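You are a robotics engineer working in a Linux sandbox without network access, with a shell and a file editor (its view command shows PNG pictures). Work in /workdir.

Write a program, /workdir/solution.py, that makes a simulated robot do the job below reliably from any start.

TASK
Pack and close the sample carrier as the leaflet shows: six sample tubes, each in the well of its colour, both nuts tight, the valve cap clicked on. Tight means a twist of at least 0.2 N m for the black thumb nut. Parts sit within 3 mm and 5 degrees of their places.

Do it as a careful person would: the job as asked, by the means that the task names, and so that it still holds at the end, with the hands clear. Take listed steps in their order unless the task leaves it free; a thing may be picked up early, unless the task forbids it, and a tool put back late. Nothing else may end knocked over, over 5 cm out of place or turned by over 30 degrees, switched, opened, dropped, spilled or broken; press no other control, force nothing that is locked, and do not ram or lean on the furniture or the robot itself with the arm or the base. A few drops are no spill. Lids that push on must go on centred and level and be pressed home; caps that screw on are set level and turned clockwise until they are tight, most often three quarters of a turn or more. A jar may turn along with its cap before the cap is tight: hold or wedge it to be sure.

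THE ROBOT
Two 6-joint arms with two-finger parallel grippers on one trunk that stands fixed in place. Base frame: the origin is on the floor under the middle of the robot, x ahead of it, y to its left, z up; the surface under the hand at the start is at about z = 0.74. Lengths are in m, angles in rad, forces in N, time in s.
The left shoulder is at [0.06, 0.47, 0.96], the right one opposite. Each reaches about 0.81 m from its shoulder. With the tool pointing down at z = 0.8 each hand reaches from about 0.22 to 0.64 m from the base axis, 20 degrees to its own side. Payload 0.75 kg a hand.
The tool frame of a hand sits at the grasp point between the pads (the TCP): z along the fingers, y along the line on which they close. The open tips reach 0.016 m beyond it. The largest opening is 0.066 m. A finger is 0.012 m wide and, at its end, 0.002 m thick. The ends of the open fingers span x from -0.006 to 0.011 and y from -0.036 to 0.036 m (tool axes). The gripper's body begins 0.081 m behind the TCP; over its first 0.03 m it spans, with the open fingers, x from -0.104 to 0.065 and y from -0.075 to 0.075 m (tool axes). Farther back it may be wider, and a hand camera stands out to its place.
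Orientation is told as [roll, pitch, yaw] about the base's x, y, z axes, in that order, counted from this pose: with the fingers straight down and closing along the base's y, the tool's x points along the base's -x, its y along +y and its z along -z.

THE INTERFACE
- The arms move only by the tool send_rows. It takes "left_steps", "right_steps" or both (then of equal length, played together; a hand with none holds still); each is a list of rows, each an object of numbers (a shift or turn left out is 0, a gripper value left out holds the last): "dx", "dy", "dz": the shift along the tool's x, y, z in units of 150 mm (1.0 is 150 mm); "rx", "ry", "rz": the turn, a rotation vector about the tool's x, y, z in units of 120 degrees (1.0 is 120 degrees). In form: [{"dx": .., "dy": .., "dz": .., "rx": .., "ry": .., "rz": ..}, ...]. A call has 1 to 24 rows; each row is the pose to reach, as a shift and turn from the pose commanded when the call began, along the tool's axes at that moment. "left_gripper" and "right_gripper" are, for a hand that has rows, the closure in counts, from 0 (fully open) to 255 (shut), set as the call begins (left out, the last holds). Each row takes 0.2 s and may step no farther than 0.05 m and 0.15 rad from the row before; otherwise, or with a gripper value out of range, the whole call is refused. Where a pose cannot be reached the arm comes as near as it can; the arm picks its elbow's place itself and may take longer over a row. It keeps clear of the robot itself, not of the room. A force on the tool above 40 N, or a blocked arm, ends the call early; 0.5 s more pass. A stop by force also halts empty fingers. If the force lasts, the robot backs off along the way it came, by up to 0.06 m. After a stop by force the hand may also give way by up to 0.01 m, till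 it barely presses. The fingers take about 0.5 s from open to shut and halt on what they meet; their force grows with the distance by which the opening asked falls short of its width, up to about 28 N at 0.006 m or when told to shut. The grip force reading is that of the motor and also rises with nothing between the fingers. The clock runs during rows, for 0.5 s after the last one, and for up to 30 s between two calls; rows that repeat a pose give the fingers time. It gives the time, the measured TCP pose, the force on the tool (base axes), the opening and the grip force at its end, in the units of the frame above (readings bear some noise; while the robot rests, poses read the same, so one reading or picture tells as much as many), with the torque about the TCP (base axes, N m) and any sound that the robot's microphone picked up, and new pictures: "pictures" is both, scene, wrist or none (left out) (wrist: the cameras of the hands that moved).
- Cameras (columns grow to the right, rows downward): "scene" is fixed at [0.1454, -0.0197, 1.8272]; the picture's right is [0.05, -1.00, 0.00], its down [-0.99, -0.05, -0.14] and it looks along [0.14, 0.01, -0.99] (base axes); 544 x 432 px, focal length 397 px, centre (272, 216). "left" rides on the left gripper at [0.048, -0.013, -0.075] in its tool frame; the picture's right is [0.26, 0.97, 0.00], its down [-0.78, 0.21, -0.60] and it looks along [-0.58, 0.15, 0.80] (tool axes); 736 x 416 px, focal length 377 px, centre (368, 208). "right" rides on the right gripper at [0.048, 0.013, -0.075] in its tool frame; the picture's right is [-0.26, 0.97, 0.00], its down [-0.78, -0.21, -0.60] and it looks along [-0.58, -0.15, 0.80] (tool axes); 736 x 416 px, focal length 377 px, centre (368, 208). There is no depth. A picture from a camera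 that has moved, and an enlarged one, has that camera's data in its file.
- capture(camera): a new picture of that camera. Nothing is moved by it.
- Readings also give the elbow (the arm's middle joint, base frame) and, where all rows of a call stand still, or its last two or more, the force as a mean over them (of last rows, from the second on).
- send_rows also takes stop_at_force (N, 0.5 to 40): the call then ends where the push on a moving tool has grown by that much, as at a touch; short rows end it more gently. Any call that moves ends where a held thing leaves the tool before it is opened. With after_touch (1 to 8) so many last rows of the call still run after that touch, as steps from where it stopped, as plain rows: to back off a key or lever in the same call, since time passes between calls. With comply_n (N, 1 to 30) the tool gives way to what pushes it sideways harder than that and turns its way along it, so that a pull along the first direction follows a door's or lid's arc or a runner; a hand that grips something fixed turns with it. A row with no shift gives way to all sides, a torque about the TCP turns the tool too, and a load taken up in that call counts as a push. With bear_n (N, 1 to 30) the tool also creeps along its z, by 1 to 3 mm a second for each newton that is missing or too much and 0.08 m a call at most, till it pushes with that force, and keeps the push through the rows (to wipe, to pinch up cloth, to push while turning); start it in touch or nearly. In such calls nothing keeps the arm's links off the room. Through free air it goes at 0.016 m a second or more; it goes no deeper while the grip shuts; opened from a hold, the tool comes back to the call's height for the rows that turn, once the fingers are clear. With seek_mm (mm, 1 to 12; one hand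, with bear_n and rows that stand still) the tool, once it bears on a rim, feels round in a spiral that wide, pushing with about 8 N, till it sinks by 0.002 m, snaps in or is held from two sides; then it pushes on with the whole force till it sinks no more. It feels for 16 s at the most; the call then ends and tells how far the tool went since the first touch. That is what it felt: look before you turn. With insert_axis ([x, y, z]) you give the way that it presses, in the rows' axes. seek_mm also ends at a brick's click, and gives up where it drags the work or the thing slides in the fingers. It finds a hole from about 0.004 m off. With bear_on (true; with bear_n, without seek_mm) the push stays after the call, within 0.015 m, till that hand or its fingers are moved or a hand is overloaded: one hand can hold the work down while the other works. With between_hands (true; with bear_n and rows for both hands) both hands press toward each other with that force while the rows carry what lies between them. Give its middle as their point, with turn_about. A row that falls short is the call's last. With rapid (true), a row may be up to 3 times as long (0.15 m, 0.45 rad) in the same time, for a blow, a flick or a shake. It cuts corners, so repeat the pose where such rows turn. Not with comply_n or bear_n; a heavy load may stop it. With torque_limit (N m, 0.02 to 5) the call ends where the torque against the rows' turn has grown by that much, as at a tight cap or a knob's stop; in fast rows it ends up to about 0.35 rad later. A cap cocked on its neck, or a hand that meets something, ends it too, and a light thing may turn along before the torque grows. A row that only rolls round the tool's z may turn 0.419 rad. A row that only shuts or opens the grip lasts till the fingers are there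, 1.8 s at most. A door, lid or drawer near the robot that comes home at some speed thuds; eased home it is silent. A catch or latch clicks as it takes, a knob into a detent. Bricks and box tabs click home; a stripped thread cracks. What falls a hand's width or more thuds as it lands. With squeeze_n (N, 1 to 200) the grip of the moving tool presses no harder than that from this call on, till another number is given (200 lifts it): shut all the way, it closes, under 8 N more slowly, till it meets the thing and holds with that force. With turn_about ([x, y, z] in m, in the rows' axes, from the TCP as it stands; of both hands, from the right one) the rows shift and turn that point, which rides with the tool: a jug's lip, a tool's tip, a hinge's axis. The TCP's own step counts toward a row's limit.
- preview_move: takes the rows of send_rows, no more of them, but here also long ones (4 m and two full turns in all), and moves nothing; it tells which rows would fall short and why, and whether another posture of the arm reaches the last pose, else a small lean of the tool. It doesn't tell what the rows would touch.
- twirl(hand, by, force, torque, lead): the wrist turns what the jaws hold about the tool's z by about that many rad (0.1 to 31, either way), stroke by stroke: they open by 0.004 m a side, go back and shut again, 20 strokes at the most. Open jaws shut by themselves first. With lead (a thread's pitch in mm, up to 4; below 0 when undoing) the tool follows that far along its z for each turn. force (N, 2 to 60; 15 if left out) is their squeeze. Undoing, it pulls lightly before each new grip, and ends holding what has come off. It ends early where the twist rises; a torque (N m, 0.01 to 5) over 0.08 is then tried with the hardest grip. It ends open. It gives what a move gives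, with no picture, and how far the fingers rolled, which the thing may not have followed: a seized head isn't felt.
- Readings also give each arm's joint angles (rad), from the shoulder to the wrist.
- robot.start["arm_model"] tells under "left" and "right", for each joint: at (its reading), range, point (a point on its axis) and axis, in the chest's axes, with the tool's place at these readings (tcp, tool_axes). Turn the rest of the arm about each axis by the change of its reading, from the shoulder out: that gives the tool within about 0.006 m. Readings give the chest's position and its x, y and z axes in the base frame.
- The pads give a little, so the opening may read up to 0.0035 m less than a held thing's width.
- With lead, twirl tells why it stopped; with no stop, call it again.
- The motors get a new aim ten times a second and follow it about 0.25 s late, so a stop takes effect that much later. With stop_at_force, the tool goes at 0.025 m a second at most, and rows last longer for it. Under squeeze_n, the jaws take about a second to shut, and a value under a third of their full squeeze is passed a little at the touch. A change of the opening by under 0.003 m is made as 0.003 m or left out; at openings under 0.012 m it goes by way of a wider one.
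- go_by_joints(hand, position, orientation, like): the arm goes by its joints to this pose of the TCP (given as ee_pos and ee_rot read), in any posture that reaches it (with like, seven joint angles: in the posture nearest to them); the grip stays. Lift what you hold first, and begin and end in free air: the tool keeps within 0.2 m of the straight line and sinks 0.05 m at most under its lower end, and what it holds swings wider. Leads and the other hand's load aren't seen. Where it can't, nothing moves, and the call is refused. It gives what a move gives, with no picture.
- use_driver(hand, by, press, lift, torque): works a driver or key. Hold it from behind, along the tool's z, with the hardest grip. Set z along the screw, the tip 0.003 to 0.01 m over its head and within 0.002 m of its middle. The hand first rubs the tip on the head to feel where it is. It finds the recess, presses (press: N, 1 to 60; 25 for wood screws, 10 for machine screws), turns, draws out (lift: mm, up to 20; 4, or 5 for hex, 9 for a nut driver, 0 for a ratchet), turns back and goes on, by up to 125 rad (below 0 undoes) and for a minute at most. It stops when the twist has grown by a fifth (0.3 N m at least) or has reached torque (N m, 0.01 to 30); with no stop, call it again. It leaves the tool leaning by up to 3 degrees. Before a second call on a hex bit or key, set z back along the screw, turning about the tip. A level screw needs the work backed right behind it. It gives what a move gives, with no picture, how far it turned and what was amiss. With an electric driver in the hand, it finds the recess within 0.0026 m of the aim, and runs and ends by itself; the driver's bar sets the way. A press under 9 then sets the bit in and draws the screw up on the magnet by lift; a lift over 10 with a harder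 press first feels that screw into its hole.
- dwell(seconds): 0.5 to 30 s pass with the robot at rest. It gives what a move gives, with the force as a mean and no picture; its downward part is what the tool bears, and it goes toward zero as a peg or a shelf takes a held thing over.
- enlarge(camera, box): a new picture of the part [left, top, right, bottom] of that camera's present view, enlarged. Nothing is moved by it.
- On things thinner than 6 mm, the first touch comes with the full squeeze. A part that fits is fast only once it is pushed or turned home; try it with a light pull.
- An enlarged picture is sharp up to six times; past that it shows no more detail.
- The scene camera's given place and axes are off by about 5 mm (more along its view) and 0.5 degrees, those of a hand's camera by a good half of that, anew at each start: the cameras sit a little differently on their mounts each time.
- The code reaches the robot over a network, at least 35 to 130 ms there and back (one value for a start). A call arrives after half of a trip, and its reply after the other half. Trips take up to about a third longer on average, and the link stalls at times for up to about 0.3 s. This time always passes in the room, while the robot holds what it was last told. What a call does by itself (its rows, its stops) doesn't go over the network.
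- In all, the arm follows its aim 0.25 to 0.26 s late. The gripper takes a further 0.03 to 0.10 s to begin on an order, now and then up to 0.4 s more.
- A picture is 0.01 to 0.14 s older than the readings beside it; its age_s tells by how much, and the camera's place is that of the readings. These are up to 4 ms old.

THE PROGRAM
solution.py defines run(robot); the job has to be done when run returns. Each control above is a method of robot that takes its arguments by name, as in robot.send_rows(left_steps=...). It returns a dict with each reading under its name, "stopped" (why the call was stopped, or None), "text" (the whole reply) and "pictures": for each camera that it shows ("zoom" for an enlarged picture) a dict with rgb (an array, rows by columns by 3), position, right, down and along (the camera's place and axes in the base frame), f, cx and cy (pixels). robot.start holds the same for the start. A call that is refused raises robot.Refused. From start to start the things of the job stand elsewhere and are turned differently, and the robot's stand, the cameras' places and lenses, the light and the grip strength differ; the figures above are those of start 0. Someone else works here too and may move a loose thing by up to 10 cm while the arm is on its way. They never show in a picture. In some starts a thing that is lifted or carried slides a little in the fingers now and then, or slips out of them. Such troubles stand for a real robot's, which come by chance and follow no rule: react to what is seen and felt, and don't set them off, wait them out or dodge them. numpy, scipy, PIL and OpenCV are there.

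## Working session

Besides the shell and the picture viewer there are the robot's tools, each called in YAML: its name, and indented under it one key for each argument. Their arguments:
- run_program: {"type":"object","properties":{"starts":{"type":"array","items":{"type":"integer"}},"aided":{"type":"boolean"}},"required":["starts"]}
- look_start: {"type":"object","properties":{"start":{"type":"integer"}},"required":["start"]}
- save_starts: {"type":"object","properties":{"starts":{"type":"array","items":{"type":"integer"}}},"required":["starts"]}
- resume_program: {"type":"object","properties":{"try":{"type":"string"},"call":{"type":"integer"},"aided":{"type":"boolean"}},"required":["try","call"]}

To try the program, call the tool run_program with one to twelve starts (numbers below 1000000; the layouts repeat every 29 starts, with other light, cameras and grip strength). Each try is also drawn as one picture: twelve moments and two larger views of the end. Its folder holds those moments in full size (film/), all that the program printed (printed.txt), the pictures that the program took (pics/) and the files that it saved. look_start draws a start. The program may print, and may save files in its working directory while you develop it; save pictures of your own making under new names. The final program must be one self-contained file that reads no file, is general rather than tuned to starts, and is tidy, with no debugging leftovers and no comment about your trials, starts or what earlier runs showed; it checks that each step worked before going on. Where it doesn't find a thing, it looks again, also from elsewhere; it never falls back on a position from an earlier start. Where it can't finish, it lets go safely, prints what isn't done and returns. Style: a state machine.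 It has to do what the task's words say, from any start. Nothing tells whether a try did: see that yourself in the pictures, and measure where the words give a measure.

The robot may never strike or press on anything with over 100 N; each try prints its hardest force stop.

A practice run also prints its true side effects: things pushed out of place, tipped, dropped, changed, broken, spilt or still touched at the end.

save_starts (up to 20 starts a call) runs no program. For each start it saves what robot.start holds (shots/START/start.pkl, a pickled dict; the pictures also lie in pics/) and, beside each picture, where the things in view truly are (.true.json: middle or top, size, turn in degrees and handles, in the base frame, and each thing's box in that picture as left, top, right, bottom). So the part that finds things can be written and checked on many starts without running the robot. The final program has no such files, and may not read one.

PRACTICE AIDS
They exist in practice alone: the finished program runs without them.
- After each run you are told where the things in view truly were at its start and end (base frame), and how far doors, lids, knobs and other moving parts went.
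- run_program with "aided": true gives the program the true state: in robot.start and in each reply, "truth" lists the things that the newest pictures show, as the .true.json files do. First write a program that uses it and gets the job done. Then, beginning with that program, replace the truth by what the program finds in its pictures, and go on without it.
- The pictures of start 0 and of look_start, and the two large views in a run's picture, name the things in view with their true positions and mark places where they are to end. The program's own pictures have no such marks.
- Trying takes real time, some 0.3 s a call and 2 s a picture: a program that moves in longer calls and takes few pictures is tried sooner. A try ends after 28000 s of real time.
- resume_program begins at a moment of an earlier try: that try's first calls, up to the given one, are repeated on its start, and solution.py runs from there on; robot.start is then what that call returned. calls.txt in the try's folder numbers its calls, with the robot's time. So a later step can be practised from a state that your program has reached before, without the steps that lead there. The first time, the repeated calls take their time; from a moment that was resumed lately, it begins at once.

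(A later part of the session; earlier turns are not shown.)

```bash
cd /workdir; cat src/a_head.py src/c_vision.py
```

```text
"""Packs and closes the sample carrier with two soft six-joint arms."""
from collections import Counter
from contextlib import suppress
from dataclasses import dataclass, field
from enum import Enum, auto

import cv2
import numpy as np
from scipy.optimize import linear_sum_assignment
from scipy.spatial.transform import Rotation

MM = 0.001
DEG = np.pi / 180
TABLE = 0.74
X, Y, Z = np.eye(3)


class Setback(Exception):
    """A step did not work, but may be tried again."""


class Stopped(Setback):
    """The robot ended a move early."""


class GiveUp(Exception):
    """The job cannot be finished."""


# ---------------------------------------------------------------- rigid motions (4 x 4 matrices)

def shift(x=0.0, y=0.0, z=0.0):
    pose = np.eye(4)
    pose[:3, 3] = x, y, z
    return pose


def turn(vector):
    pose = np.eye(4)
    pose[:3, :3] = cv2.Rodrigues(np.asarray(vector, float))[0]
    return pose


def twist(six):
    return shift(*six[:3]) @ turn(six[3:])


def untwist(pose):
    return np.r_[pose[:3, 3], Rotation.from_matrix(pose[:3, :3]).as_rotvec()]


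def inv(pose):
    back = np.eye(4)
    back[:3, :3] = pose[:3, :3].T
    back[:3, 3] = -pose[:3, 3] @ pose[:3, :3]
    return back


def carry(pose, points):
    return np.asarray(points) @ pose[:3, :3].T + pose[:3, 3]


def blend(first, second, share):
    return first @ twist(share * untwist(inv(first) @ second))


def upright(place, yaw=0.0):
    return shift(*place) @ turn(Z * yaw)


def yaw_of(pose):
    return np.arctan2(pose[1, 0], pose[0, 0])


def wrapped(angle, period=2 * np.pi):
    return (angle + period / 2) % period - period / 2


def spun(pose, angle, centre=None):
    """The pose turned about an upright axis through the centre, or through its own origin."""
    centre = pose[:3, 3] if centre is None else centre
    return upright(centre, angle) @ shift(*-centre) @ pose


def tilt_of(pose):
    return np.arccos(np.clip(pose[2, 2], -1, 1))


def lies(pose):
    return pose[2, 2] < 0.5


def inverted(pose):
    return pose[2, 2] < -0.5


def bearing(vector):
    return np.arctan2(vector[1], vector[0])


def levelled(pose):
    """The nearest pose in which a thing stands, lies or is upside down on a level top."""
    if lies(pose) and not inverted(pose):
        return upright(pose[:3, 3], bearing(pose[:3, 2])) @ turn(Y * np.pi / 2)
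    return upright(pose[:3, 3], yaw_of(pose)) @ turn(X * np.pi * inverted(pose))


def pointing(heading, lean=0.0):
    """Tool with its fingers down, leaning toward the heading; the camera is then underneath."""
    return turn(Z * heading) @ turn(Y * (np.pi - lean))


def by_score(entry):
    return entry[0]


def unit(vectors):
    return vectors / (np.linalg.norm(vectors, axis=-1, keepdims=True) + 1e-12)


def spokes(angles):
    angles = np.asarray(angles, float)
    return np.stack([np.cos(angles), np.sin(angles), np.zeros_like(angles)], -1)


def flat(vector):
    return float(np.hypot(vector[0], vector[1]))


def around(place, radius, below=0.0, above=0.0):
    ring = np.asarray(place) + radius * spokes(np.arange(8) * np.pi / 4)
    return np.r_[ring - Z * below, ring + Z * above]


# ---------------------------------------------------------------- pictures and outlines

def camera_pose(picture):
    pose = shift(*picture['position'])
    pose[:3, :3] = Rotation.from_matrix(np.c_[picture['right'], picture['down'], picture['along']]).as_matrix()
    return pose


class View:
    """A picture with the pose of its camera."""

    def __init__(self, picture, pose=None, gain=1.0):
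        self.gain, self.rgb = gain, np.float32(gain) * picture['rgb']
        self.size = np.array(self.rgb.shape[1::-1])
        self.f = picture['f']
        self.centre = np.array([picture['cx'], picture['cy']]) - 0.5
        self.pose = camera_pose(picture) if pose is None else pose
        self.hidden = np.zeros(self.rgb.shape[:2], np.float32)
        self.cues = {}
        self.tints = None

    @property
    def eye(self):
        return self.pose[:3, 3]

    def pixels(self, points):
        local = carry(inv(self.pose), points)
        return self.centre + self.f * local[..., :2] / np.maximum(local[..., 2:], 1e-3)

    def on_plane(self, pixels, height):
        pixels = np.asarray(pixels, float)
        rays = np.insert((pixels - self.centre) / self.f, 2, 1, -1) @ self.pose[:3, :3].T
        return self.eye + rays * (height - self.eye[2]) / rays[..., 2:]

    def scale(self, point):
        """Pixels to a metre at that point."""
        return self.f / max(carry(inv(self.pose), point)[2], 0.02)

    def shows(self, pixels):
        inside = ((pixels > 3) & (pixels < self.size - 4)).all(-1)
        return inside & (sample(self.hidden, pixels) == 0)

    def hide(self, points):
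        """Marks what lies behind the convex hull of the points."""
        local = carry(inv(self.pose), points)
        front, back = local[local[:, 2] > 0.004], local[local[:, 2] <= 0.004]
        cuts = front[:, None] + (back - front[:, None]) * ((front[:, None, 2:] - 0.004) / (front[:, None, 2:] - back[:, 2:]))
        local = np.r_[front, cuts.reshape(-1, 3)]
        if len(local):
            hull = cv2.convexHull(np.int32(self.centre + self.f * local[:, :2] / local[:, 2:]))
            cv2.fillConvexPoly(self.hidden, hull, 1.0)
            cv2.polylines(self.hidden, [hull], True, 1.0, 5)

    def cue(self, name):
        """The picture as one number a pixel, high where the named quality is."""
        if name not in self.cues:
            self.cues[name] = cv2.GaussianBlur(cue_of(self.rgb, name), (0, 0), 0.7)
        return self.cues[name]


def sample(image, pixels):
    pixels = np.asarray(pixels, np.float32)
    if not pixels.size:
        return np.zeros(pixels.shape[:-1] + image.shape[2:], np.float32)
    grid = pixels.reshape(-1, pixels.shape[-2] if pixels.ndim > 2 else 1, 2)
    values = cv2.remap(image, grid, None, cv2.INTER_LINEAR, borderMode=cv2.BORDER_REPLICATE)
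    return values.reshape(pixels.shape[:-1] + image.shape[2:])


MIXES = dict(red=(1, -1, 0), orange=(0.8, 0, -1), yellow=(0.3, 0.5, -1), green=(-1.2, 1.2, 0), blue=(-1, 0, 1),
             white=(-0.3, 0, 1.3), dark=(-0.3, -0.4, -0.3))


def cue_of(rgb, name):
    if name == 'any':
        return rgb
    return rgb.max(-1) if name == 'bright' else rgb @ np.float32(MIXES[name])


@dataclass
class Edges:
    """Points on a thing's outline, with the way it runs there, its outer side and what marks the inner one."""
    points: np.ndarray
    along: np.ndarray
    outward: np.ndarray
    cues: np.ndarray

    def __getitem__(self, keep):
        return Edges(self.points[keep], self.along[keep], self.outward[keep], self.cues[keep])


def joined(parts):
    return Edges(*(np.concatenate([getattr(part, name) for part in parts])
                   for name in ('points', 'along', 'outward', 'cues')))


def circle(centre, radius, cue, side=1):
    count = int(np.clip(radius / (0.4 * MM), 16, 90))
    rays = spokes(np.arange(count) * 2 * np.pi / count)
    return Edges(centre + radius * rays, np.cross(Z, rays), side * rays, np.full(count, cue, object))


def band(eye, radius, low, high, cue, closed='', at=0 * Z):
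    """The outline of a cylinder's wall, and of its 'top' and 'bottom' where these look the same."""
    eye, parts = eye - at, []
    for end, height, way in (('top', high, 1), ('bottom', low, -1)):
        rim = circle(at + Z * height, radius, cue)
        facing = rim.outward @ eye > radius
        if end in closed and way * (eye[2] - height) > 0:
            parts.append(rim[~facing])
        else:
            rim.outward[:] = way * Z
            parts.append(rim[facing])
    if flat(eye) > 1.3 * radius:
        count = int(np.clip((high - low) / (1.2 * MM), 3, 24))
        rays = np.repeat(spokes(np.arctan2(eye[1], eye[0]) + np.arccos(radius / flat(eye)) * np.array([1, -1])), count, 0)
        heights = np.tile(np.linspace(low, high, count + 2)[1:-1], 2)
        parts.append(Edges(at + radius * rays + heights[:, None] * Z, Z + 0 * rays, rays, np.full(2 * count, cue, object)))
    return joined(parts)


def rounded(discs, height, cue):
    """The outline of a belt round discs (x, y, radius), which are listed anticlockwise."""
    discs, parts = np.array(discs), []
    runs = np.roll(discs, -1, 0) - discs
    normals = np.arctan2(runs[:, 1], runs[:, 0]) - np.arccos(-runs[:, 2] / np.hypot(runs[:, 0], runs[:, 1]))
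    for disc, run, before, after in zip(discs, runs, np.roll(normals, 1), normals):
        arc = (after - before) % (2 * np.pi)
        bend, straight = int(arc * disc[2] / (2.5 * MM)), int(flat(run) / (4 * MM))
        rays = spokes(np.r_[before + arc * np.arange(bend) / bend, [after] * straight])
        moved = disc + np.r_[[0] * bend, np.arange(straight) / straight][:, None] * run
        points = np.c_[moved[:, :2], [height] * len(rays)] + moved[:, 2:] * rays
        parts.append(Edges(points, np.cross(Z, rays), rays, np.full(len(rays), cue, object)))
    return joined(parts)


def crosses(points, eye, posts):
    """Whether the line from each point to the eye goes through one of the posts (x, y, radius, low, high)."""
    rays, blocked = eye - points, np.zeros(len(points), bool)
    rise = np.where(abs(rays[:, 2]) < 1e-9, 1e-9, rays[:, 2])
    for x, y, radius, low, high in posts:
        ends = np.sort([(low - points[:, 2]) / rise, (high - points[:, 2]) / rise], 0)
        first, last = np.maximum(ends[0], 0), np.minimum(ends[1], 1)
        apart = points[:, :2] - [x, y]
        nearest = np.clip(-(apart * rays[:, :2]).sum(1) / (np.square(rays[:, :2]).sum(1) + 1e-12), first, last)
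        blocked |= (first < last) & (np.linalg.norm(apart + nearest[:, None] * rays[:, :2], axis=1) < radius)
    return blocked


def in_sight(eye, parts, posts):
    edges = joined(parts)
    return edges[~crosses(edges.points, eye, posts)]


def traced(view, shape, pose):
    """The shape's edges that the view can show, with their pixels and outward normals."""
    edges = shape(carry(inv(pose), view.eye))
    pixels = view.pixels(carry(pose, edges.points))
    along = unit(view.pixels(carry(pose, edges.points + 1e-4 * edges.along)) - pixels)
    normals = along[:, ::-1] * [1, -1]
    outward = view.pixels(carry(pose, edges.points + 1e-4 * edges.outward)) - pixels
    normals *= np.where((normals * outward).sum(1) < 0, -1, 1)[:, None]
    keep = view.shows(pixels)
    return edges[keep], pixels[keep], normals[keep]


def steps_across(view, cues, pixels, normals, width=1.0):
    """How much each edge's cue falls from its inner to its outer side at the pixels (edges x trials x 2)."""
    falls = np.zeros(pixels.shape[:2], np.float32)
    for name in set(cues):
        mine = cues == name
        image, across = view.cue(name), width * normals[mine, None]
        fall = sample(image, pixels[mine] - across) - sample(image, pixels[mine] + across)
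        falls[mine] = fall if fall.ndim == 2 else np.linalg.norm(fall, axis=-1) / 1.7
    return falls


def match(view, shape, pose, reach):
    """Seeks each edge of the shape across its run, within reach metres."""
    edges, pixels, normals = traced(view, shape, pose)
    span = max(reach * view.scale(pose[:3, 3]), 2.0)
    offsets = np.linspace(-span, span, 2 * int(span * 1.5) + 1)
    trials = pixels[:, None] + normals[:, None] * offsets[:, None]
    falls = steps_across(view, edges.cues, trials, normals) * view.shows(trials)
    inner = falls[:, 1:-1]
    peaks = np.where((inner >= falls[:, :-2]) & (inner >= falls[:, 2:]), np.maximum(inner, 0), 0)
    best = (np.sqrt(peaks) * np.exp(-0.7 * (offsets[1:-1] / span) ** 2)).argmax(1) + 1
    rows = np.arange(len(best))
    before, top, after = falls[rows, best - 1], falls[rows, best], falls[rows, best + 1]
    found = offsets[best] + (offsets[1] - offsets[0]) * np.clip((before - after) / (2 * (before - 2 * top + after) - 1e-6), -1, 1)
    weights = np.clip((peaks[rows, best - 1] - 5) / 15, 0, 1)
    return edges.points, pixels + normals * found[:, None], normals, weights, span


@dataclass
class Fit:
    pose: np.ndarray
    information: np.ndarray
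    support: float
    count: int

    def refutes(self, support):
        """Whether enough of the shape should have shown, and less than that share of it did."""
        return self.count > 15 and self.support < support


def by_support(fit):
    return fit.support


def refine(views, shape, guess, slack, reaches=(2, 1.2, 0.7, 0.5), pivot=0 * Z):
    """The pose near the guess that lays the shape's edges on those in the views.

    slack: how far the guess may be off along and about the shape's own axes at the pivot; reaches are in mm.
    """
    at_pivot = np.eye(6)
    at_pivot[:3, 3:] = np.cross(np.eye(3), pivot).T
    pose, prior = guess, at_pivot.T @ np.diag(1 / np.square(slack)) @ at_pivot
    for reach in reaches:
        matches = [(view, *match(view, shape, pose, reach * MM)) for view in views]
        for _ in range(3):
            information, pull = np.zeros((6, 6)), -prior @ untwist(inv(guess) @ pose)
            agreeing = total = 0
            for view, points, targets, normals, weights, span in matches:
                seen = inv(view.pose) @ pose
                local = carry(seen, points)
                slope = local[:, :2] / local[:, 2:]
                miss = ((targets - view.centre - view.f * slope) * normals).sum(1)
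                push = np.c_[normals, -(normals * slope).sum(1)] * view.f / local[:, 2:] @ seen[:3, :3]
                lever = np.c_[push, np.cross(points, push)]
                trust = weights / (1 + (miss / max(0.5, span / 4)) ** 2)
                information += lever.T @ (lever * trust[:, None])
                pull += lever.T @ (trust * miss)
                agreeing += (weights * (abs(miss) < max(1.0, 0.25 * MM * view.scale(pose[:3, 3])))).sum()
                total += len(points)
            pose = pose @ twist(np.linalg.solve(information + prior, pull))
    return Fit(pose, information, agreeing / max(total, 1), total)


def slack_as_posed(slack, pose):
    """A slack along and about the room's axes, told in the axes of a thing that stands or lies."""
    return (slack.reshape(2, 3) @ abs(pose[:3, :3])).ravel()


def likeliest(fits):
    """The first fit, unless another is clearly better."""
    best = max(fits, key=by_support)
    return best if best.support > fits[0].support + 0.07 else fits[0]


def slide(view, shape, pose, window, grain):
    """The best sideways shift of the shape in the picture, within window metres, and its score."""
    edges, pixels, normals = traced(view, shape, pose)
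    if len(pixels) < 10:
        return 0.0, pose
    scale = view.scale(pose[:3, 3])
    stride = max(grain * scale, 1.0)
    ticks = np.arange(-int(window * scale / stride), int(window * scale / stride) + 1) * stride
    shifts = np.stack(np.meshgrid(ticks, ticks), -1).reshape(-1, 2)
    few = np.sort(np.unique(np.round(pixels / (2 * stride)), axis=0, return_index=True)[1])
    few = few[::len(few) // 150 + 1]
    falls = steps_across(view, edges.cues[few], pixels[few, None] + shifts, normals[few], stride)
    scores = np.clip(falls, -10, 40).mean(0)
    before = unit(carry(inv(view.pose), pose[:3, 3]))
    after = unit(before / before[2] + np.append(shifts[scores.argmax()], 0) / view.f)
    return float(scores.max()), view.pose @ turn(np.cross(before, after)) @ inv(view.pose) @ pose


def sought(view, shape, pose, middle, window):
    """The pose shifted level, by up to window metres, to where the view shows the shape best."""
    place = carry(pose, middle)
    moved = carry(slide(view, shape, pose, window, 0.7 * MM)[1], middle)
    return shift(*view.on_plane(view.pixels(moved), place[2]) - place) @ pose


def found_near(view, shape, pose, middle, window, slack):
    """The shape's fit where the view shows it best within window metres of the pose."""
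    return max((refine([view], shape, start, slack) for start in (sought(view, shape, pose, middle, window), pose)), key=by_support)
```

```bash
cd /workdir; cat src/i_job.py
```

```text
# ---------------------------------------------------------------- the job

class State(Enum):
    FIND_BASE = auto()
    CALIBRATE = auto()
    SURVEY = auto()
    CHOOSE = auto()
    SHIFT = auto()
    PICK = auto()
    SEAT = auto()
    PRESS_GASKET = auto()
    SET_NUT = auto()
    RUN_DOWN = auto()
    TOW = auto()
    TIGHTEN = auto()
    CLICK_CAP = auto()
    CHECK = auto()
    RECOVER = auto()
    DONE = auto()


SURVEY_ROWS = ((0.0, 1.07), (-0.08, 1.03), (0.09, 1.03))
RING_COLOURS = np.array([(200, 30, 30), (230, 200, 30), (30, 140, 50), (30, 70, 200), (230, 230, 230), (240, 130, 20)])
TIGHT = 0.21
MOST_SETBACKS, MOST_ALIKE = 12, 2


class Job:
    """The state machine: each state is the method of its name, which gives the next state."""

    def __init__(self, robot):
        link = Link(robot)
        self.arms = {side: Arm(link, side) for side in ('left', 'right')}
        self.eyes, self.bench = Eyes(link, self.arms), Bench()
        self.hands = {side: Hand(arm, self.eyes, self.bench) for side, arm in self.arms.items()}
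        self.left, self.right = self.hands.values()
        self.calibrated = self.tight = False
        self.part = self.plan = None
        self.strokes = {}
        self.tally = Counter()

    def run(self, state=State.FIND_BASE):
        try:
            while state is not State.DONE:
                entered(self, state)  # dev
                try:
                    state = getattr(self, state.name.lower())()
                except Setback as setback:
                    print(f'Setback in {state.name}: {setback}')
                    self.tally.update(['setbacks', str(setback)])
                    if self.tally['setbacks'] > MOST_SETBACKS or self.tally[str(setback)] > MOST_ALIKE:
                        raise GiveUp('too many setbacks')
                    state = State.RECOVER
        except GiveUp as reason:
            print('Giving up:', reason)
        self.finish()

    def finish(self):
        for hand in self.hands.values():
            try:
                self.empty(hand)
            except Setback as setback:
                print(f'The {hand.arm.side} hand could not withdraw: {setback}')
        undone = [f'the {part.name} is not packed' for part in self.bench.unpacked] + ['the nuts are not tight'] * (not self.tight)
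        print('Not done: ' + ', '.join(undone) if undone else 'The carrier is packed and closed.')

    def tried(self, what):
        self.tally[what] += 1
        return self.tally[what]

    def working(self, arm):
        """The hand of that arm, with the other one out of its way."""
        for hand in self.hands.values():
            if hand.arm is not arm:
                hand.park()
        return self.hands[arm.side]

    def empty(self, hand):
        """Frees the hand, sets down what it holds (a wide part where it came from) and parks it."""
        hand.come_free()
        if hand.part:
            part, held = hand.part, hand.held
            goals = [part.pose]
            if part.radius < 0.04:
                goals = [upright(spot, heading) for spot in free_spots(self.bench, part) for heading in HEADINGS]
            costs = [Site(self.bench, part, goal, part.width + RELEASE_BY).cost(hand.arm, goal @ inv(held), 0.05) for goal in goals]
            goal = goals[np.argmin(costs)] if min(costs, default=np.inf) < np.inf else part.pose
            hand.put_down(goal @ inv(held), goal)
        hand.park()

    # ------------------------------------------------------------ learning where things are

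    def find_base(self):
        for hand in self.hands.values():
            hand.arm.jump(hand.rest)
        self.eyes.sights.clear()
        base, views = self.bench.base, []
        for aside, height in SURVEY_ROWS:
            views += self.left.survey(aside - 0.15, height)
            worth, pose = Survey(views).seek(base, MARKS['base'], base.shape)
            say('base', worth, pose is not None and (pose[:2, 3] * 1000, yaw_of(pose) / DEG))  # dev
            if worth > 0.5:
                self.bench.set_base(pose)
                return State.CALIBRATE
        raise GiveUp('the base was not found')

    def calibrate(self):
        base, likeness = self.bench.base.pose, np.zeros((6, 6))
        rims = WELLS[:, None] + Z * 0.0334 + 0.016 * spokes(np.arange(24) * 15 * DEG)
        for arm, count in ((self.left.arm, 10), (self.right.arm, 6)):
            seen = 0
            for pose in viewpoints(arm, carry(base, Z * BLOCK_TOP), count):
                arm.swing(pose)
                view, wells = self.eyes.sight(arm, base, 0.045 if seen < 3 else 0.012)
                if wells is not None:
                    seen += 1
                    colours = np.median(sample(view.rgb, view.pixels(carry(wells, rims))), 1)
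                    likeness += unit(RING_COLOURS) @ unit(colours).T
                    if seen in (1, 2, 3, 6):
                        base = self.eyes.calibrate(base)[0]
            arm.swing(self.hands[arm.side].rest)
            if seen < count - 2:
                raise Setback(f'the {arm.side} camera saw too little of the wells')
            base, misfits = self.eyes.calibrate(base)
        say('misfits', misfits.mean(), misfits.max(), base[:2, 3] * 1000, yaw_of(base) / DEG)  # dev
        if np.median(misfits) > 2.5:
            raise Setback('the sights of the wells disagree')
        for colour, well in zip(COLOURS, linear_sum_assignment(-likeness)[1]):
            self.bench[f'{colour} tube'].station = WELLS[well]
        self.bench.set_base(base)
        self.bench.leaflet = base[0, 3] + 0.13
        self.calibrated = True
        return State.SURVEY

    def survey(self):
        """Looks over the table, and again from elsewhere while something does not show well."""
        views = []
        for aside, height in SURVEY_ROWS:
            for hand in self.hands.values():
                views += hand.survey(aside, height)
                hand.arm.swing(hand.rest)
            worths = self.find_things(Survey(views))
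            say('survey', {name: round(float(worth), 2) for name, worth in worths.items() if worth < 0.75}, audit(self))  # dev
            if min(worths.values()) > 0.58:
                break
        if worths['base'] < 0.45:
            raise GiveUp('the base was not found again')
        small = [part for part in self.bench.unpacked if part.shape in (nut_shape, cap_shape) and part.pose is not None]
        for part in small:
            if any(other.handled and other.shape is part.shape for other in small):
                self.working(min(self.arms.values(), key=lambda arm: flat(part.place - arm.shoulder))).inspect(part)
        return State.CHOOSE

    def find_things(self, survey):
        """Notes the poses of all loose things; gives how well those show that are still needed."""
        bench, base, worths = self.bench, self.bench.base, {}
        worths['base'], pose = survey.follow(base)
        if worths['base'] > 0.45 and abs(carry(pose, STUDS) - carry(base.pose, STUDS)).max() > 0.002:
            bench.set_base(pose)
        for part in (base, *bench.packed):
            survey.account_for(part)

        def foot(place):
            if part.name == 'gasket':
                return 0.01 * (survey.share(place, 0.008, ring(10, 20, 30, 40), 'grey blue dark') > 0.1)
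            racked = part.is_tube and bench['holder'].pose is not None
            return 0.004 * (racked and clearance(place[None], bench['holder'].posts_at(bench['holder'].pose)) < -0.005)

        for name, marks in MARKS.items():
            part = bench[name]
            if part is not base and not part.packed:
                worth, pose = survey.seek(part, marks, part.shape, foot)
                part.pose = pose if worth > 0.45 else None
                if part.seat:
                    worths[name] = worth
                if part.pose is not None:
                    survey.account_for(part)
        if bench.front is None:
            bench.front = survey.table_front(bench.posts()[:, 0].min())
        gasket = bench['gasket']
        if not gasket.packed and gasket.pose is not None and gasket.place[2] > TABLE + 0.005:
            bench['gasket rest'].pose = shift(*gasket.place[:2], TABLE)
        return worths

    # ------------------------------------------------------------ deciding what comes next

    def choose(self):
        bench = self.bench
        first, second = bench.nuts
        if first.packed and first.proud > 0.002 and not second.packed:
            return State.RUN_DOWN
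        if second.packed and not self.tight:
            return State.TIGHTEN
        if not bench.unpacked:
            return State.DONE
        part = bench.unpacked[0]
        if part is first:
            self.assign_nuts()
        elif part is second and not self.plan_strokes(second):
            return State.TOW
        due = [other for other in bench.unpacked if other is part or other.is_tube and part.is_tube]
        self.plan = self.plan_fetching(due) or self.plan_next(due)
        say('plan', self.plan and (self.plan.packs, self.plan.arm.side, round(tilt_of(self.plan.take @ DOWN) / DEG), round(self.plan.cost, 1)))  # dev
        if self.plan:
            self.part = self.plan.part
            return State.PICK if self.plan.packs else State.SHIFT
        for self.part in (lost for lost in due if lost.pose is None and lost.handled and self.tried((lost, 'lost')) < 3):
            return State.PRESS_GASKET if self.part.name == 'gasket' else State.CHECK
        raise Setback(f'the {part.name} was not found' if part.pose is None else f'no hand can get at the {part.name}')

    def behind_base(self, part):
        return part.pose is not None and part.place[0] > self.bench.base.place[0] + 0.03

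    def plan_next(self, due):
        """An easy plan for one of the parts that are due, those behind the base first; else the least hard one."""
        plans = []
        for part in sorted((part for part in due if part.pose is not None),
                           key=lambda part: (not self.behind_base(part), -part.place[1])):
            plans.append(self.plan_for(part))
            if plans[-1] and plans[-1].cost < 3.5:
                break
        return cheapest(plans)

    def plan_fetching(self, due):
        """A plan to bring forward a later part from behind the base before the packing shuts it in, or None."""
        bench, arms = self.bench, self.arms.values()
        for part in bench.unpacked:
            if part not in due and not part.is_tube and part.radius < 0.04 and self.behind_base(part) and not lies(part.pose):
                later = cost_in_its_turn(bench, arms, part)
                plan = later > 2 and plan_setting_aside(bench, arms, part)
                if plan and plan.cost < max(3, min(later, 6)):
                    return plan
        return None

    def assign_nuts(self):
        """The nut and the stud nearer to the left arm come first."""
        bench, shoulder = self.bench, self.left.arm.shoulder
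        poses = sorted((nut.pose for nut in bench.nuts), key=lambda pose: 9 if pose is None else flat(pose[:3, 3] - shoulder))
        studs = sorted(STUDS, key=lambda stud: flat(carry(bench.base.pose, stud) - shoulder))
        for nut, pose, stud in zip(bench.nuts, poses, studs):
            nut.pose, nut.station = pose, stud

    def plan_strokes(self, nut):
        home = nut.home(self.bench.base.pose)
        self.strokes[nut] = cheapest(plan_strokes(self.bench, arm, nut, home) for arm in self.arms.values())
        say('strokes', self.strokes[nut] and (self.strokes[nut].arm.side, np.array([self.strokes[nut].lean, self.strokes[nut].arc]) / DEG))  # dev
        return self.strokes[nut]

    def plan_for(self, part):
        """The plan to pack the part, or first to stand it up or hand it over by way of the table; None if there is none."""
        bench, arms = self.bench, list(self.arms.values())
        here = part.pose
        if lies(here):
            return plan_setting_aside(bench, arms, part)
        part.proud = 0.0
        goal, packers = part.release(bench.base.pose), arms if part in bench.nuts else arms[:1]
        best = cheapest(plan_move(bench, arm, part, goal) for arm in packers)
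        if best:
            best.packs = True
        for spot in free_spots(bench, part):
            if best and best.cost < (2.5 if best.packs else 5):
                break
            there = upright(spot, yaw_of(here))
            over = cheapest(plan_move(bench, arm, part, there) for arm in arms)
            part.pose = there
            onward = over and cheapest(plan_move(bench, arm, part, goal) for arm in packers)
            part.pose = here
            if onward:
                over.cost = max(over.cost, onward.cost) + 0.7
                best = cheapest([best, over])
        return best

    # ------------------------------------------------------------ moving parts

    def shift(self):
        """Moves a part to another place on the table; one that has been stood up is looked at anew."""
        if self.tried(self.part) > 8:
            raise GiveUp(f'the {self.part.name} cannot be brought within reach')
        hand, stood_up = self.working(self.plan.arm), lies(self.part.pose) and not lies(self.plan.goal)
        hand.pick(self.part, self.plan.take)
        hand.put_down(self.plan.put, self.plan.goal)
        return State.RECOVER if stood_up else State.CHOOSE

    @property
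    def watchers(self):
        """The big parts hide their places from the hand that holds them."""
        return [self.right] if self.part.name in ('gasket', 'bell') else []

    def pick(self):
        hand = self.working(self.plan.arm)
        for watcher in self.watchers:
            hand.park()
            watcher.watch(self.bench.base.place + Z * 0.03)
        hand.pick(self.part, self.plan.take)
        return State.SET_NUT if self.part in self.bench.nuts else State.CLICK_CAP if self.part.name == 'valve cap' else State.SEAT

    def seat(self):
        self.left.seat(self.plan.put, self.watchers)
        self.left.let_go(self.part.home(self.bench.base.pose))
        return State.PRESS_GASKET if self.part.name == 'gasket' else State.CHECK

    def press_gasket(self):
        """Pushes the gasket down if it hangs on the block's edge; one that lies on top is taken up anew."""
        hand, base, gasket = self.working(self.left.arm), self.bench.base, self.part
        for presses_left in range(8, -1, -1):
            pose = hand.see_gasket()
            if pose is None:
                raise Setback('the gasket is not at its place')
            gasket.pose, gasket.packed = base.pose @ pose, pose[2, 3] + GASKET_WALL * tilt_of(pose) < PLATE_TOP + 0.005
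            if gasket.packed or flat(pose[:3, 3]) > 0.0035 and presses_left < 8 or not presses_left:
                break
            tool, gap = plan_gasket_press(self.bench, hand.arm, bearing(-gasket.pose[:3, 2]))
            if tool is None:
                break
            hand.press(tool, gap)
        if gasket.packed:
            gasket.pose = gasket.home(base.pose)
        elif self.tried(gasket) > 4:
            raise GiveUp('the gasket does not go onto its seat')
        return State.CHOOSE

    def check(self):
        """Looks whether the part sits at its place; one that is stuck above it is taken up anew."""
        part, hand, base = self.part, self.left, self.bench.base.pose
        pose = None
        if part.pose is not None:
            pose = (*self.watchers, hand)[0].see_packed(part)
        if not part.is_home(pose, base):
            middle = carry(part.home(base), Z * part.height / 2)
            self.working(hand.arm).face(middle, hand.arm.heading_to(middle), 10 * DEG, middle[2] + 0.13)
            pose = hand.see_packed(part)
        part.packed = part.is_home(pose, base)
        part.pose = part.home(base) if part.packed else pose
        if pose is None:
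            raise Setback(f'the {part.name} is not at its place')
        if not part.packed and self.tried(part) > 8:
            raise GiveUp(f'the {part.name} does not stay at its place')
        return State.CHOOSE

    # ------------------------------------------------------------ closing the carrier

    def set_nut(self):
        hand = self.hands[self.plan.arm.side]
        hand.set_on_stud(self.plan.put)
        hand.let_go(shift(*hand.carried[:2, 3], self.part.home(self.bench.base.pose)[2, 3]))
        self.part.packed = True
        return State.CHOOSE

    def screw(self, nut, torque, most):
        strokes = self.strokes.get(nut) or self.plan_strokes(nut)
        if not strokes:
            raise GiveUp(f'no hand can turn the {nut.name}')
        turned, reached = self.working(strokes.arm).screw(nut, strokes, torque, most)
        self.tally[nut, 'withstood'] += reached
        return turned, reached

    def run_down(self):
        """The first nut stays a turn short of tight, so that the bell is drawn down level."""
        nut = self.bench.nuts[0]
        if self.screw(nut, TIGHT, 2 * np.pi * (nut.proud - 0.0012) / PITCH)[1]:
            nut.proud -= 0.001
        return State.CHOOSE

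    def tow(self):
        """Drags the carrier nearer by its first nut, once the way is clear."""
        bench, arms = self.bench, self.arms.values()
        tow = plan_tow(bench, self.left.arm, arms, bench.nuts[0])
        if not tow or self.tried('tows') > 6:
            raise GiveUp('the second stud is out of reach')
        if tow.in_the_way:
            self.part = tow.in_the_way[0]
            self.plan = plan_setting_aside(bench, arms, self.part, tow.swept)
            if not self.plan:
                raise GiveUp(f'the {self.part.name} is in the way')
            return State.SHIFT
        self.strokes.clear()
        self.working(tow.arm).tow(bench.nuts[0], tow.path)
        self.left.park()
        return State.SURVEY

    def tighten(self):
        """Turns both nuts down and then harder by turns, until neither gives to the torque that is asked.

        Weak fingers creep round a tight nut, which then has to withstand that torque several times over.
        """
        nuts = self.bench.nuts[::-1]
        for bout in range(5):
            turns = [self.screw(nut, TIGHT, 2 * np.pi * (nut.proud / PITCH + 2)) for nut in nuts]
            say('bout', turns)  # dev
            if bout and all(reached and turned < 20 * DEG for turned, reached in turns):
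                break
            for nut in nuts:
                self.screw(nut, 1.3 * TIGHT, 90 * DEG)
        else:
            if min(self.tally[nut, 'withstood'] for nut in nuts) < 3:
                raise Setback('the nuts do not come tight')
        self.tight = True
        self.follow_nuts()
        return State.CHOOSE

    def follow_nuts(self):
        """The carrier shifts a little under the strokes; its nuts tell where it is now."""
        first, second = self.bench.nuts
        yaw = bearing(first.place - second.place) - bearing(first.station)
        self.bench.set_base(upright((first.place + second.place) / 2, yaw))

    def click_cap(self):
        hand, cap = self.left, self.part
        clicks = hand.arm.link.clicks
        hand.click_on(self.plan.put)
        hand.let_go(shift(*hand.carried[:2, 3], cap.home(self.bench.base.pose)[2, 3]))
        tool = pressing(self.bench, hand.arm, cap, [upright(cap.place + Z * cap.height, heading) for heading in HEADINGS], 0)
        for load in (1.5, 2.5, 3.0):
            if hand.arm.link.clicks == clicks and tool is not None:
                hand.press(tool, 0, load)
        if hand.arm.link.clicks == clicks:
            raise GiveUp('the valve cap does not click')
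        return State.CHECK

    def recover(self):
        if not self.calibrated:
            return State.FIND_BASE
        for hand in self.hands.values():
            self.empty(hand)
        return State.SURVEY


def run(robot):
    Job(robot).run()
```

```bash
cd /workdir; cat src/g_hand.py
```

```text
# ---------------------------------------------------------------- handling parts

STANDING = np.array([4 * MM, 4 * MM, 1 * MM, 0.3 * DEG, 0.3 * DEG, 3 * DEG])
BASE_SLACK = np.array([2 * MM, 2 * MM, 1 * MM, 0.25 * DEG, 0.25 * DEG, 1 * DEG])
HELD = np.array([1 * MM, 1 * MM, 1 * MM, 2 * DEG, 2 * DEG, 2 * DEG])
SHAKEN = np.array([2 * MM, 2 * MM, 2 * MM, 6 * DEG, 6 * DEG, 6 * DEG])
SEATED = np.array([2 * MM, 2 * MM, 2 * MM, 1 * DEG, 1 * DEG, 1 * DEG])
NUT_GAP, PITCH = 0.035, 1 * MM


class Hand:
    """An arm at work, with the part that it holds."""

    def __init__(self, arm, eyes, bench):
        self.arm, self.eyes, self.bench = arm, eyes, bench
        self.part = self.held = None
        self.rest = shift(*arm.shoulder + [0.17, 0, 0.05]) @ pointing(0)

    @property
    def carried(self):
        return self.arm.pose @ self.held

    def look(self, points=None):
        return self.eyes.look(self.arm, points)

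    def raised(self, pose, height):
        """The pose lifted to that height, and drawn toward the shoulder if it is out of reach there."""
        pose = shift(z=max(height - pose[2, 3], 0)) @ pose
        inward = -5 * MM * spokes(self.arm.heading_to(pose[:3, 3]))
        for _ in range(16):
            if self.arm.joints(pose)[2] > JOINT_LOW[2] - 0.05:
                break
            pose = shift(*inward) @ pose
        return pose

    def travel(self, pose):
        """Up, across and down to the pose, over all that stands between."""
        arm, top = self.arm, TABLE + 0.125
        if self.bench.base.pose is not None:
            posts = np.r_[self.bench.posts(self.part), PLATFORM]
            track = np.linspace(arm.goal[:2, 3], pose[:2, 3], 20)
            apart = np.linalg.norm(track[:, None] - posts[:, :2], axis=2).min(0) - posts[:, 2]
            reach = 0.09 + min(flat(track[-1] - track[0]), 0.1) + (self.part.radius if self.part else 0)
            top = posts[apart < reach, 4].max(initial=TABLE + 0.03)
        bulk = hand_points(arm.gap)
        if self.part:
            bulk = np.r_[bulk, self.part.bounds(self.held, 0)]
        height = top + 0.025 - min((bulk @ end[2, :3]).min() for end in (arm.goal, pose))
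        if arm.goal[2, 3] < height - 0.003:
            arm.line(self.raised(arm.goal, height), pace=0.03)
        arm.swing(self.raised(pose, height))
        if pose[2, 3] < height - 0.003:
            arm.line(pose, pace=0.025)

    def park(self):
        if flat(self.arm.goal[:3, 3] - self.rest[:3, 3]) > 0.03:
            self.travel(self.rest)

    def face(self, target, heading, lean, height):
        """Takes the camera to where it sees the target, as near to the wished pose as the arm can."""
        arm = self.arm
        tries = [(abs(turned) + 2 * abs(leant) + 4 * lifted, gaze(arm, target, heading + turned, lean + leant, height + lifted))
                 for turned in np.arange(-6, 6) * 30 * DEG for leant in np.arange(-2, 4) * 10 * DEG for lifted in (0, 0.04)]
        foot = np.array([[target[0] - 0.01, target[1], TABLE + 0.02]])
        tries = [(cost + 4 * crosses(foot, (pose @ arm.lens())[:3, 3], PLATFORM)[0], pose) for cost, pose in tries
                 if arm.margin(pose) > 0.03 and pose[0, 3] < max(target[0], 0.4) + 0.02]
        if not tries:
            raise Setback(f'the {arm.side} hand cannot look there')
        arm.grip(FULL_GAP, rows=1)
        self.travel(min(tries, key=by_score)[1])

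    def watch(self, target):
        """Looks at the target from the side, out of the other arm's way."""
        self.face(target, self.arm.heading_to(target) + 15 * DEG * self.arm.sign, 35 * DEG, target[2] + 0.17)

    def survey(self, aside, height):
        """Views along the hand's half of the table, shifted aside."""
        self.arm.grip(FULL_GAP, rows=1)
        views = []
        for pose in survey_poses(self.arm, aside, height):
            self.arm.swing(pose)
            views.append(self.look())
            keep('survey', views[-1], cam=self.arm.side)  # dev
        mark_tints(views)
        return views

    def locate(self, part, window):
        """Finds a part on the table anew in the hand's camera."""
        view = self.look(part.bounds(part.pose, window + 0.005))
        fit = found_near(view, part.shape, part.pose, Z * part.height / 2, window, slack_as_posed(STANDING, part.pose))
        keep('locate', view, name=part.name, fit=fit.pose, guess=part.pose)  # dev
        say('locate', (fit.pose - part.pose)[:3, 3] * 1000, fit.support, fit.count)  # dev
        if fit.refutes(0.3):
            part.missed_at.append(part.pose)
            raise Setback(f'the {part.name} is not where it was seen')
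        part.pose = fit.pose if 4 * DEG < tilt_of(part.pose) < 30 * DEG else levelled(fit.pose)

    def inspect(self, part):
        """Finds from two sides which way up a small part has come to rest."""
        place, middle, fits = np.r_[part.middle[:2], TABLE], Z * part.height / 2, []
        poses = [upright(place), upright(place + 2 * middle) @ turn(X * np.pi)] + [part.lying(place, yaw) for yaw in HEADINGS[::2]]
        for aside in (-45 * DEG, 45 * DEG):
            self.face(place + middle, self.arm.heading_to(place) + aside, 10 * DEG, 0.885)
            view = self.look(around(place, 0.028, 0, 0.026))
            fits.append([found_near(view, part.shape, pose, middle, 0.012, slack_as_posed(STANDING, pose)) for pose in poses])
            keep('inspect', view, name=part.name, fit=max(fits[-1], key=by_support).pose, guess=part.pose)  # dev
        scores = np.mean([[(fit.support - 0.5) * fit.count for fit in row] for row in fits], 0)
        say('inspect', part.name, np.int32(scores))  # dev
        if scores.max() > 0:
            part.pose = levelled(fits[-1][scores.argmax()].pose)

    def pick(self, part, take):
        arm, relative = self.arm, inv(part.pose) @ take
        self.face(part.middle, yaw_of(take @ DOWN), 5 * DEG, max(0.885, TABLE + 2 * part.radius + part.height / 2))
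        self.locate(part, 0.012)
        arm.grip(part.width + OPEN_BY, rows=1)
        hover = 0.008 + (2 * part.radius if lies(part.pose) else part.height - part.tips)
        self.travel(shift(z=hover) @ part.pose @ relative)
        rough = part.pose
        self.locate(part, 0.003)
        if part.radius > 0.05:
            part.pose = rough
        take = part.pose @ relative
        part.handled = True
        arm.line(take, pace=0.006)
        if np.linalg.norm(arm.miss(Z * PAD)) > 2 * MM:
            arm.trim += 0.7 * (arm.joints(take) - arm.q)
            arm.settle(take, [Z * PAD], 1.5 * MM)
        before = arm.pose
        gap = arm.grip(0, rows=5, squeeze_n=8 if part.name == 'gasket' else 200)
        say('gap', gap * 1000, err(arm))  # dev
        if not part.width - 0.006 < gap < part.width + 0.004:
            raise Setback(f'the {part.name} was not gripped')
        self.part, self.held = part, inv(before) @ part.pose
        self.held[1, 3] = inv(relative)[1, 3]
        arm.load = part.mass
        arm.line(shift(z=0.03) @ arm.goal, pace=0.008)

    def study_hold(self, views):
        """Measures how the part sits in the fingers; it may have slid down or swung."""
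        shape, guess, grip = self.part.shape, self.carried, carry(self.arm.pose, Z * PAD)
        pivot, starts = carry(inv(guess), grip), [shift(z=-slid * MM) @ guess for slid in (0, 3, 6, 9)]
        if 3 * DEG < tilt_of(guess) < 60 * DEG:
            starts.insert(1, shift(*grip) @ turn(np.cross(guess[:3, 2], Z)) @ shift(*-grip) @ guess)
        fit = likeliest([refine(views, shape, start, HELD, pivot=pivot) for start in starts]
                        + [refine(views, shape, start, SHAKEN, (6, 4, 3, 2, 1.2, 0.7, 0.5), pivot) for start in starts[:2]])
        [keep('hold', view, name=self.part.name, fit=fit.pose, guess=guess) for view in views]  # dev
        say('hold', untwist(inv(guess) @ fit.pose) * UNITS, fit.support, fit.count)  # dev
        self.held = inv(self.arm.pose) @ fit.pose

    def aim(self, near, goal):
        """The tool pose close to near that brings the held part to the goal."""
        pose = near @ self.held
        tool = turn(np.cross(pose[:3, 2], goal[:3, 2])) @ near
        if self.part.name == 'bell':
            tool = turn(Z * wrapped(yaw_of(goal) - yaw_of(pose), np.pi)) @ tool
        return shift(*goal[:3, 3] - (tool @ self.held)[:3, 3]) @ tool

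    def let_go(self, pose):
        arm, part = self.arm, self.part
        arm.grip(arm.gap + RELEASE_BY + 0.002, rows=3)
        part.pose, self.part, arm.load = pose, None, 0.0
        arm.line(shift(z=0.03) @ arm.goal, pace=0.01)

    def put_down(self, put, goal):
        arm = self.arm
        self.travel(shift(z=0.03) @ self.aim(put, goal))
        self.study_hold([self.look(self.part.bounds(self.carried, 0.012))])
        put = self.aim(put, goal)
        arm.line(shift(z=0.008) @ put, pace=0.008)
        arm.line(shift(z=-0.002 - arm.miss(0 * Z)[2]) @ put, pace=0.003)
        say('put down', (self.carried - goal)[:3, 3] * 1000)  # dev
        self.let_go(shift(z=goal[2, 3] - self.carried[2, 3]) @ levelled(self.carried))

    def come_free(self):
        """After a setback: notes a lost part, opens empty fingers and rises clear."""
        arm = self.arm
        if self.part and arm.gap < self.part.width - 0.006:
            self.part, arm.load = None, 0.0
        if not self.part and 0.003 < arm.gap < 0.04:
            arm.grip(arm.gap + 0.008, rows=3)
        if arm.astray or arm.pose[2, 3] < TABLE + 0.2:
            arm.back_off(0.04)

    # ------------------------------------------------------------ parts that drop into the base

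    def see_base(self, watcher):
        """A picture of the base with the held part over it, and the base's pose as it shows there."""
        base = self.bench.base
        view = watcher.look(np.r_[around(base.place, 0.075 if watcher is self else 0.12, 0, 0.035),
                                  self.part.bounds(self.carried, 0.005)])
        clear = view.hidden.copy()
        for hull in self.part.hulls(self.carried, 3 * MM):
            view.hide(hull)
        for part in self.bench.packed:
            for hull in part.hulls(part.pose) if part.name != 'gasket' else ():
                view.hide(hull)
        fit = refine([view], base.shape, base.pose, BASE_SLACK, (3, 2, 1.2, 0.7, 0.5))
        keep('base', view, name='base', fit=fit.pose, guess=base.pose, hidden=view.hidden > 0)  # dev
        say('base', watcher.arm.side, untwist(inv(base.pose) @ fit.pose) * UNITS, fit.support, fit.count)  # dev
        view.hidden = clear
        return view, fit

    def line_up(self, put, watchers):
        """Measures the held part against the base; gives the tool's pose for its release."""
        sights = [self.see_base(watcher) for watcher in (*watchers, self)]
        if sights[0][1].refutes(0.2):
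            raise Setback('the base is not where it was seen')
        base = sights[0][1].pose
        for view, fit in sights:
            view.pose = base @ inv(fit.pose) @ view.pose
        self.study_hold([view for view, _ in sights])
        self.bench.set_base(base)
        return self.aim(put, self.part.release(base))

    def enter(self, tool, short):
        """Lowers the held part past a rim, rubbing it round there if it stays that far short; gives how far short it ends."""
        arm, foot = self.arm, self.held[:3, 3]
        arm.line(tool, pace=0.002)
        say('entering', arm.miss(foot) * 1000)  # dev
        if arm.miss(foot)[2] > short:
            arm.line(*[shift(*spokes(angle) * (0.5 + angle / 12) * MM) @ spun(tool, np.sin(1.5 * angle) * DEG, carry(tool, foot))
                       for angle in np.arange(17) * 45 * DEG], tool)
            say('rubbed', arm.miss(foot) * 1000)  # dev
        return arm.miss(foot)[2]

    def seat(self, put, watchers):
        arm, part, base = self.arm, self.part, self.bench.base
        depth = part.entry - (part.release(base.pose)[2, 3] - TABLE)
        put = self.aim(put, part.release(base.pose))
        self.travel(shift(z=depth + 0.012) @ put)
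        for _ in range(5):
            put = self.line_up(put, watchers)
            feet = carry(self.held, STUDS if part.name == 'bell' else [0 * Z])
            arm.settle(shift(z=depth + 0.0025) @ put, feet, part.play)
            if part.name == 'gasket':
                return arm.line(shift(z=-0.004) @ put, pace=0.002)
            if self.enter(shift(z=depth - 0.006) @ put, 0.003) < 0.0035:
                arm.line(shift(z=-0.003) @ put, pace=0.004)
                say('home', arm.miss(self.held[:3, 3]) * 1000)  # dev
                if arm.miss(self.held[:3, 3])[2] < 0.006:
                    return None
            arm.line(shift(z=depth + 0.012) @ put, pace=0.008)
        raise Setback(f'the {part.name} does not go in')

    def see_packed(self, part):
        """The part's pose as the camera shows it at its place on the base, or stuck above that; None if it does not."""
        home = part.home(self.bench.base.pose)
        view, top = self.look(part.bounds(home, 0.012)), Z * part.tips * (part.name != 'bell')
        shape = flange_shape if part.name == 'bell' else self.bench.shape_among_packed(part)
        starts = [home] + [sought(view, shape, shift(z=rise * MM) @ home, top, 0.008) for rise in (0, 6, 12)]
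        fit = likeliest([refine([view], shape, start, SEATED, (3, 2, 1.2, 0.7, 0.5), top) for start in starts])
        keep('check', view, name=part.name, fit=fit.pose, guess=home)  # dev
        say('CHECK', untwist(inv(home) @ fit.pose) * UNITS, fit.support, fit.count)  # dev
        return fit.pose if fit.support > 0.33 else None

    def see_gasket(self):
        """The gasket's pose in the base's frame, or None if it is not round the block or on it."""
        base = self.bench.base
        self.face(base.place + Z * 0.025, self.arm.heading_to(base.place), 10 * DEG, TABLE + 0.17)
        view = self.look(around(base.place, 0.09, 0, 0.05))
        seen = refine([view], base.shape, base.pose, BASE_SLACK, (3, 2, 1.2, 0.7, 0.5)).pose
        guesses = [shift(z=PLATE_TOP), shift(z=BLOCK_TOP)] + [
            shift(*Z * (PLATE_TOP + rise) - aside * high) @ turn(np.cross(high, Z) * rise / GASKET_WALL)
            for rise, aside in ((0.008, 0), (0.012, 0.004), (0.014, 0.012)) for high in spokes(np.arange(8) * 45 * DEG)]
        fit = max((refine([view], gasket_round_block(guess), seen @ guess, 2 * HELD, (4, 3, 2, 1.2, 0.7)) for guess in guesses),
                  key=by_support)
        keep('check', view, name='gasket', fit=fit.pose)  # dev
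        say('gasket', (inv(seen) @ fit.pose)[:3, 3] * 1000, tilt_of(inv(seen) @ fit.pose) / DEG, bearing(-fit.pose[:3, 2]) / DEG, fit.support, fit.count)  # dev
        return inv(seen) @ fit.pose if fit.support > 0.35 else None

    def press(self, tool, gap, load=0.0):
        """Pushes down with the fingertips a little past the tool pose; load is the weight to add."""
        arm = self.arm
        arm.grip(gap, rows=1)
        self.travel(shift(z=0.025) @ tool)
        arm.settle(shift(z=0.017) @ tool, [Z * TIP], 1.2 * MM)
        arm.line(shift(z=-0.006) @ tool, pace=0.003)
        if load:
            arm.load = -load
            arm.line(arm.goal, arm.goal)
            arm.load = 0.0
        say('pressed', gap, tilt_of(tool @ DOWN) / DEG, err(arm))  # dev
        arm.line(shift(z=0.03) @ tool)

    # ------------------------------------------------------------ nuts and valve cap

    def see_stud(self, view, nut):
        """The nut's pose at the foot of its stud, as the view shows the carrier round that."""
        base, foot = self.bench.base.pose, nut.station + Z * nut.seat
        shape, slack = carrier_shape(foot), BASE_SLACK * [1, 1, 1, 1, 1, 2]
        found = sought(view, shape, base, foot, 0.009)
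        starts = [base, found] + [shift(*3 * MM * ray) @ found for ray in spokes(np.arange(6) * 60 * DEG)]
        fit = likeliest([refine([view], shape, start, slack, (3, 2, 1.2, 0.7, 0.5), foot) for start in starts])
        keep('carrier', view, name='carrier', fit=fit.pose, foot=foot)  # dev
        say('carrier', untwist(inv(base) @ fit.pose) * UNITS, fit.support, fit.count)  # dev
        if fit.support < 0.15:
            raise Setback('the carrier is not where it was seen')
        stud = refine([view], stud_shape, fit.pose @ shift(*foot), [MM, MM, 0.1 * MM, 0.001, 0.001, 0.001], (1.2, 0.7, 0.5, 0.3))
        say('stud', (stud.pose - fit.pose @ shift(*foot))[:3, 3] * 1000, stud.support)  # dev
        return shift(*stud.pose[:2, 3], TABLE + nut.seat)

    def look_past_held(self, points):
        """Studies the hold, and gives the view with the held part blanked out."""
        view = self.look(np.r_[points, self.part.bounds(self.carried, 0.005)])
        self.study_hold([view])
        for hull in self.part.hulls(self.carried):
            view.hide(hull)
        return view

    def set_on_stud(self, put):
        arm, nut = self.arm, self.part
        nut.proud = 0.0
        goal = nut.home(self.bench.base.pose)
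        for _ in range(4):
            self.travel(shift(z=0.035) @ self.aim(put, goal))
            goal = self.see_stud(self.look_past_held(around(goal[:3, 3], 0.04, 0.014, 0.01)), nut)
            put = self.aim(put, goal)
            arm.settle(shift(z=0.0115) @ put, [self.held[:3, 3]], nut.play)
            if self.enter(shift(z=0.002) @ put, 0.0045) < 0.0057:
                nut.proud = 0.0057
                return
        raise Setback(f'the {nut.name} does not go onto its stud')

    def see_nut(self, nut):
        """Finds a nut on its stud anew."""
        view = self.look(around(nut.place, 0.04, 0.014, 0.02))
        fit = found_near(view, nut.shape, nut.pose, Z * 0.01, 0.012, STANDING)
        keep('nut', view, name=nut.name, fit=fit.pose)  # dev
        if fit.support < 0.4:
            raise Setback(f'the {nut.name} is not on its stud')
        say('nut', nut.name, (fit.pose - nut.pose)[:3, 3] * 1000, fit.support)  # dev
        nut.pose = shift(*fit.pose[:2, 3], nut.place[2])

    def screw(self, nut, strokes, torque, most):
        """Turns the nut clockwise by at most that angle; gives the angle and whether the torque was reached."""
        arm, turned = self.arm, 0.0
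        arm.grip(NUT_GAP, rows=1, squeeze_n=200)
        self.travel(shift(z=0.03) @ tool_on(nut, nut.place, strokes.heading, strokes.lean))
        self.see_nut(nut)
        top = tool_on(nut, nut.place - 2.5 * MM * Z, strokes.heading, strokes.lean)
        arm.line(top, pace=0.006)
        while turned < most:
            shares = np.r_[0, 0, np.linspace(0, 1, 9 if nut.proud > 0 else 17), 1]
            try:
                arm.send(arm.aims_for([arm.joints(spun(top, -strokes.arc * share, nut.place)) for share in shares]),
                         0, torque_limit=torque)
            except Stopped as stop:
                turned += wrapped(yaw_of(top @ inv(arm.pose)))
                say('stop', str(stop)[:60], turned / DEG, arm.gap * 1000)  # dev
                arm.grip(NUT_GAP, rows=3)
                arm.back_off(0.03)
                return turned, 'torque' in str(stop)
            turned += strokes.arc
            slipped = arm.gap < nut.width - 0.004
            sunk = min(nut.proud, PITCH * strokes.arc / (2 * np.pi))
            aside = 0 if slipped else carry(inv(arm.pose), nut.place + Z * 0.008)[1]
            nut.proud -= sunk
            nut.pose = shift(*-0.5 * aside * arm.pose[:2, 1], -sunk) @ nut.pose
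            top = tool_on(nut, nut.place - 2.5 * MM * Z, strokes.heading, strokes.lean)
            shares = np.r_[1, np.linspace(1, 0, 9), 0]
            arm.send(arm.aims_for([arm.joints(spun(top, -strokes.arc * share, nut.place)) for share in shares]), NUT_GAP)
            if slipped:
                say('slipped', turned / DEG)  # dev
                break
        arm.line(shift(z=0.03) @ arm.goal, pace=0.01)
        return turned, False

    def tow(self, nut, path):
        """Drags the carrier by the nut; the soft arm trails, so it is sent on by what it falls short."""
        arm = self.arm
        arm.grip(NUT_GAP, rows=1, squeeze_n=200)
        self.travel(shift(z=0.033) @ path[0])
        before = nut.place.copy()
        self.see_nut(nut)
        path = [shift(*nut.place - before) @ pose for pose in path]
        arm.line(path[0], pace=0.006)
        arm.grip(0)
        arm.line(*path[1:], pace=0.008)
        arm.line(shift(*np.clip(-arm.miss(0 * Z)[:2], -0.03, 0.03)) @ arm.goal, pace=0.005)
        say('towed', (arm.pose - path[-1])[:3, 3] * 1000, arm.gap * 1000)  # dev
        arm.line(shift(z=path[-1][2, 3] - arm.pose[2, 3]) @ arm.pose, pace=0.008)
        arm.grip(NUT_GAP + 0.003)
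        arm.line(shift(z=0.04) @ arm.goal, pace=0.01)
        self.bench.set_base(path[-1] @ inv(path[0]) @ self.bench.base.pose)

    def click_on(self, put):
        """Pushes the held cap onto the valve's stem, harder and harder until it is heard to click."""
        arm, cap, bell = self.arm, self.part, self.bench['bell']
        goal = cap.home(self.bench.base.pose)
        for _ in range(4):
            self.travel(shift(z=0.035) @ self.aim(put, goal))
            view = self.look_past_held(around(goal[:3, 3], 0.025, 0.025, 0.01))
            start = sought(view, knob_shape, bell.pose, Z * 0.111, 0.007)
            knob = refine([view], knob_shape, start, [4 * MM, 4 * MM, 0.3 * MM, 0.001, 0.001, 0.001])
            keep('knob', view, name='knob', fit=knob.pose)  # dev
            say('knob', (knob.pose - bell.pose)[:3, 3] * 1000, knob.support, knob.count)  # dev
            goal = shift(*carry(knob.pose, Z * 0.111))
            put = self.aim(put, goal)
            arm.settle(shift(z=0.0125) @ put, [self.held[:3, 3]], cap.play)
            clicks = arm.link.clicks
            arm.line(put, pace=0.002)
            say('on', (self.carried - goal)[:3, 3] * 1000)  # dev
            if self.carried[2, 3] - goal[2, 3] < 0.007:
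                for load in (1.0, 1.5, 2.0, 2.5):
                    if arm.link.clicks == clicks:
                        arm.load = -load
                        arm.line(put, put)
                        say('push', load, (self.carried - goal)[:3, 3] * 1000, arm.link.clicks - clicks)  # dev
                arm.load = 0.0
                return arm.line(put)
        raise Setback('the valve cap does not go onto its stem')
```

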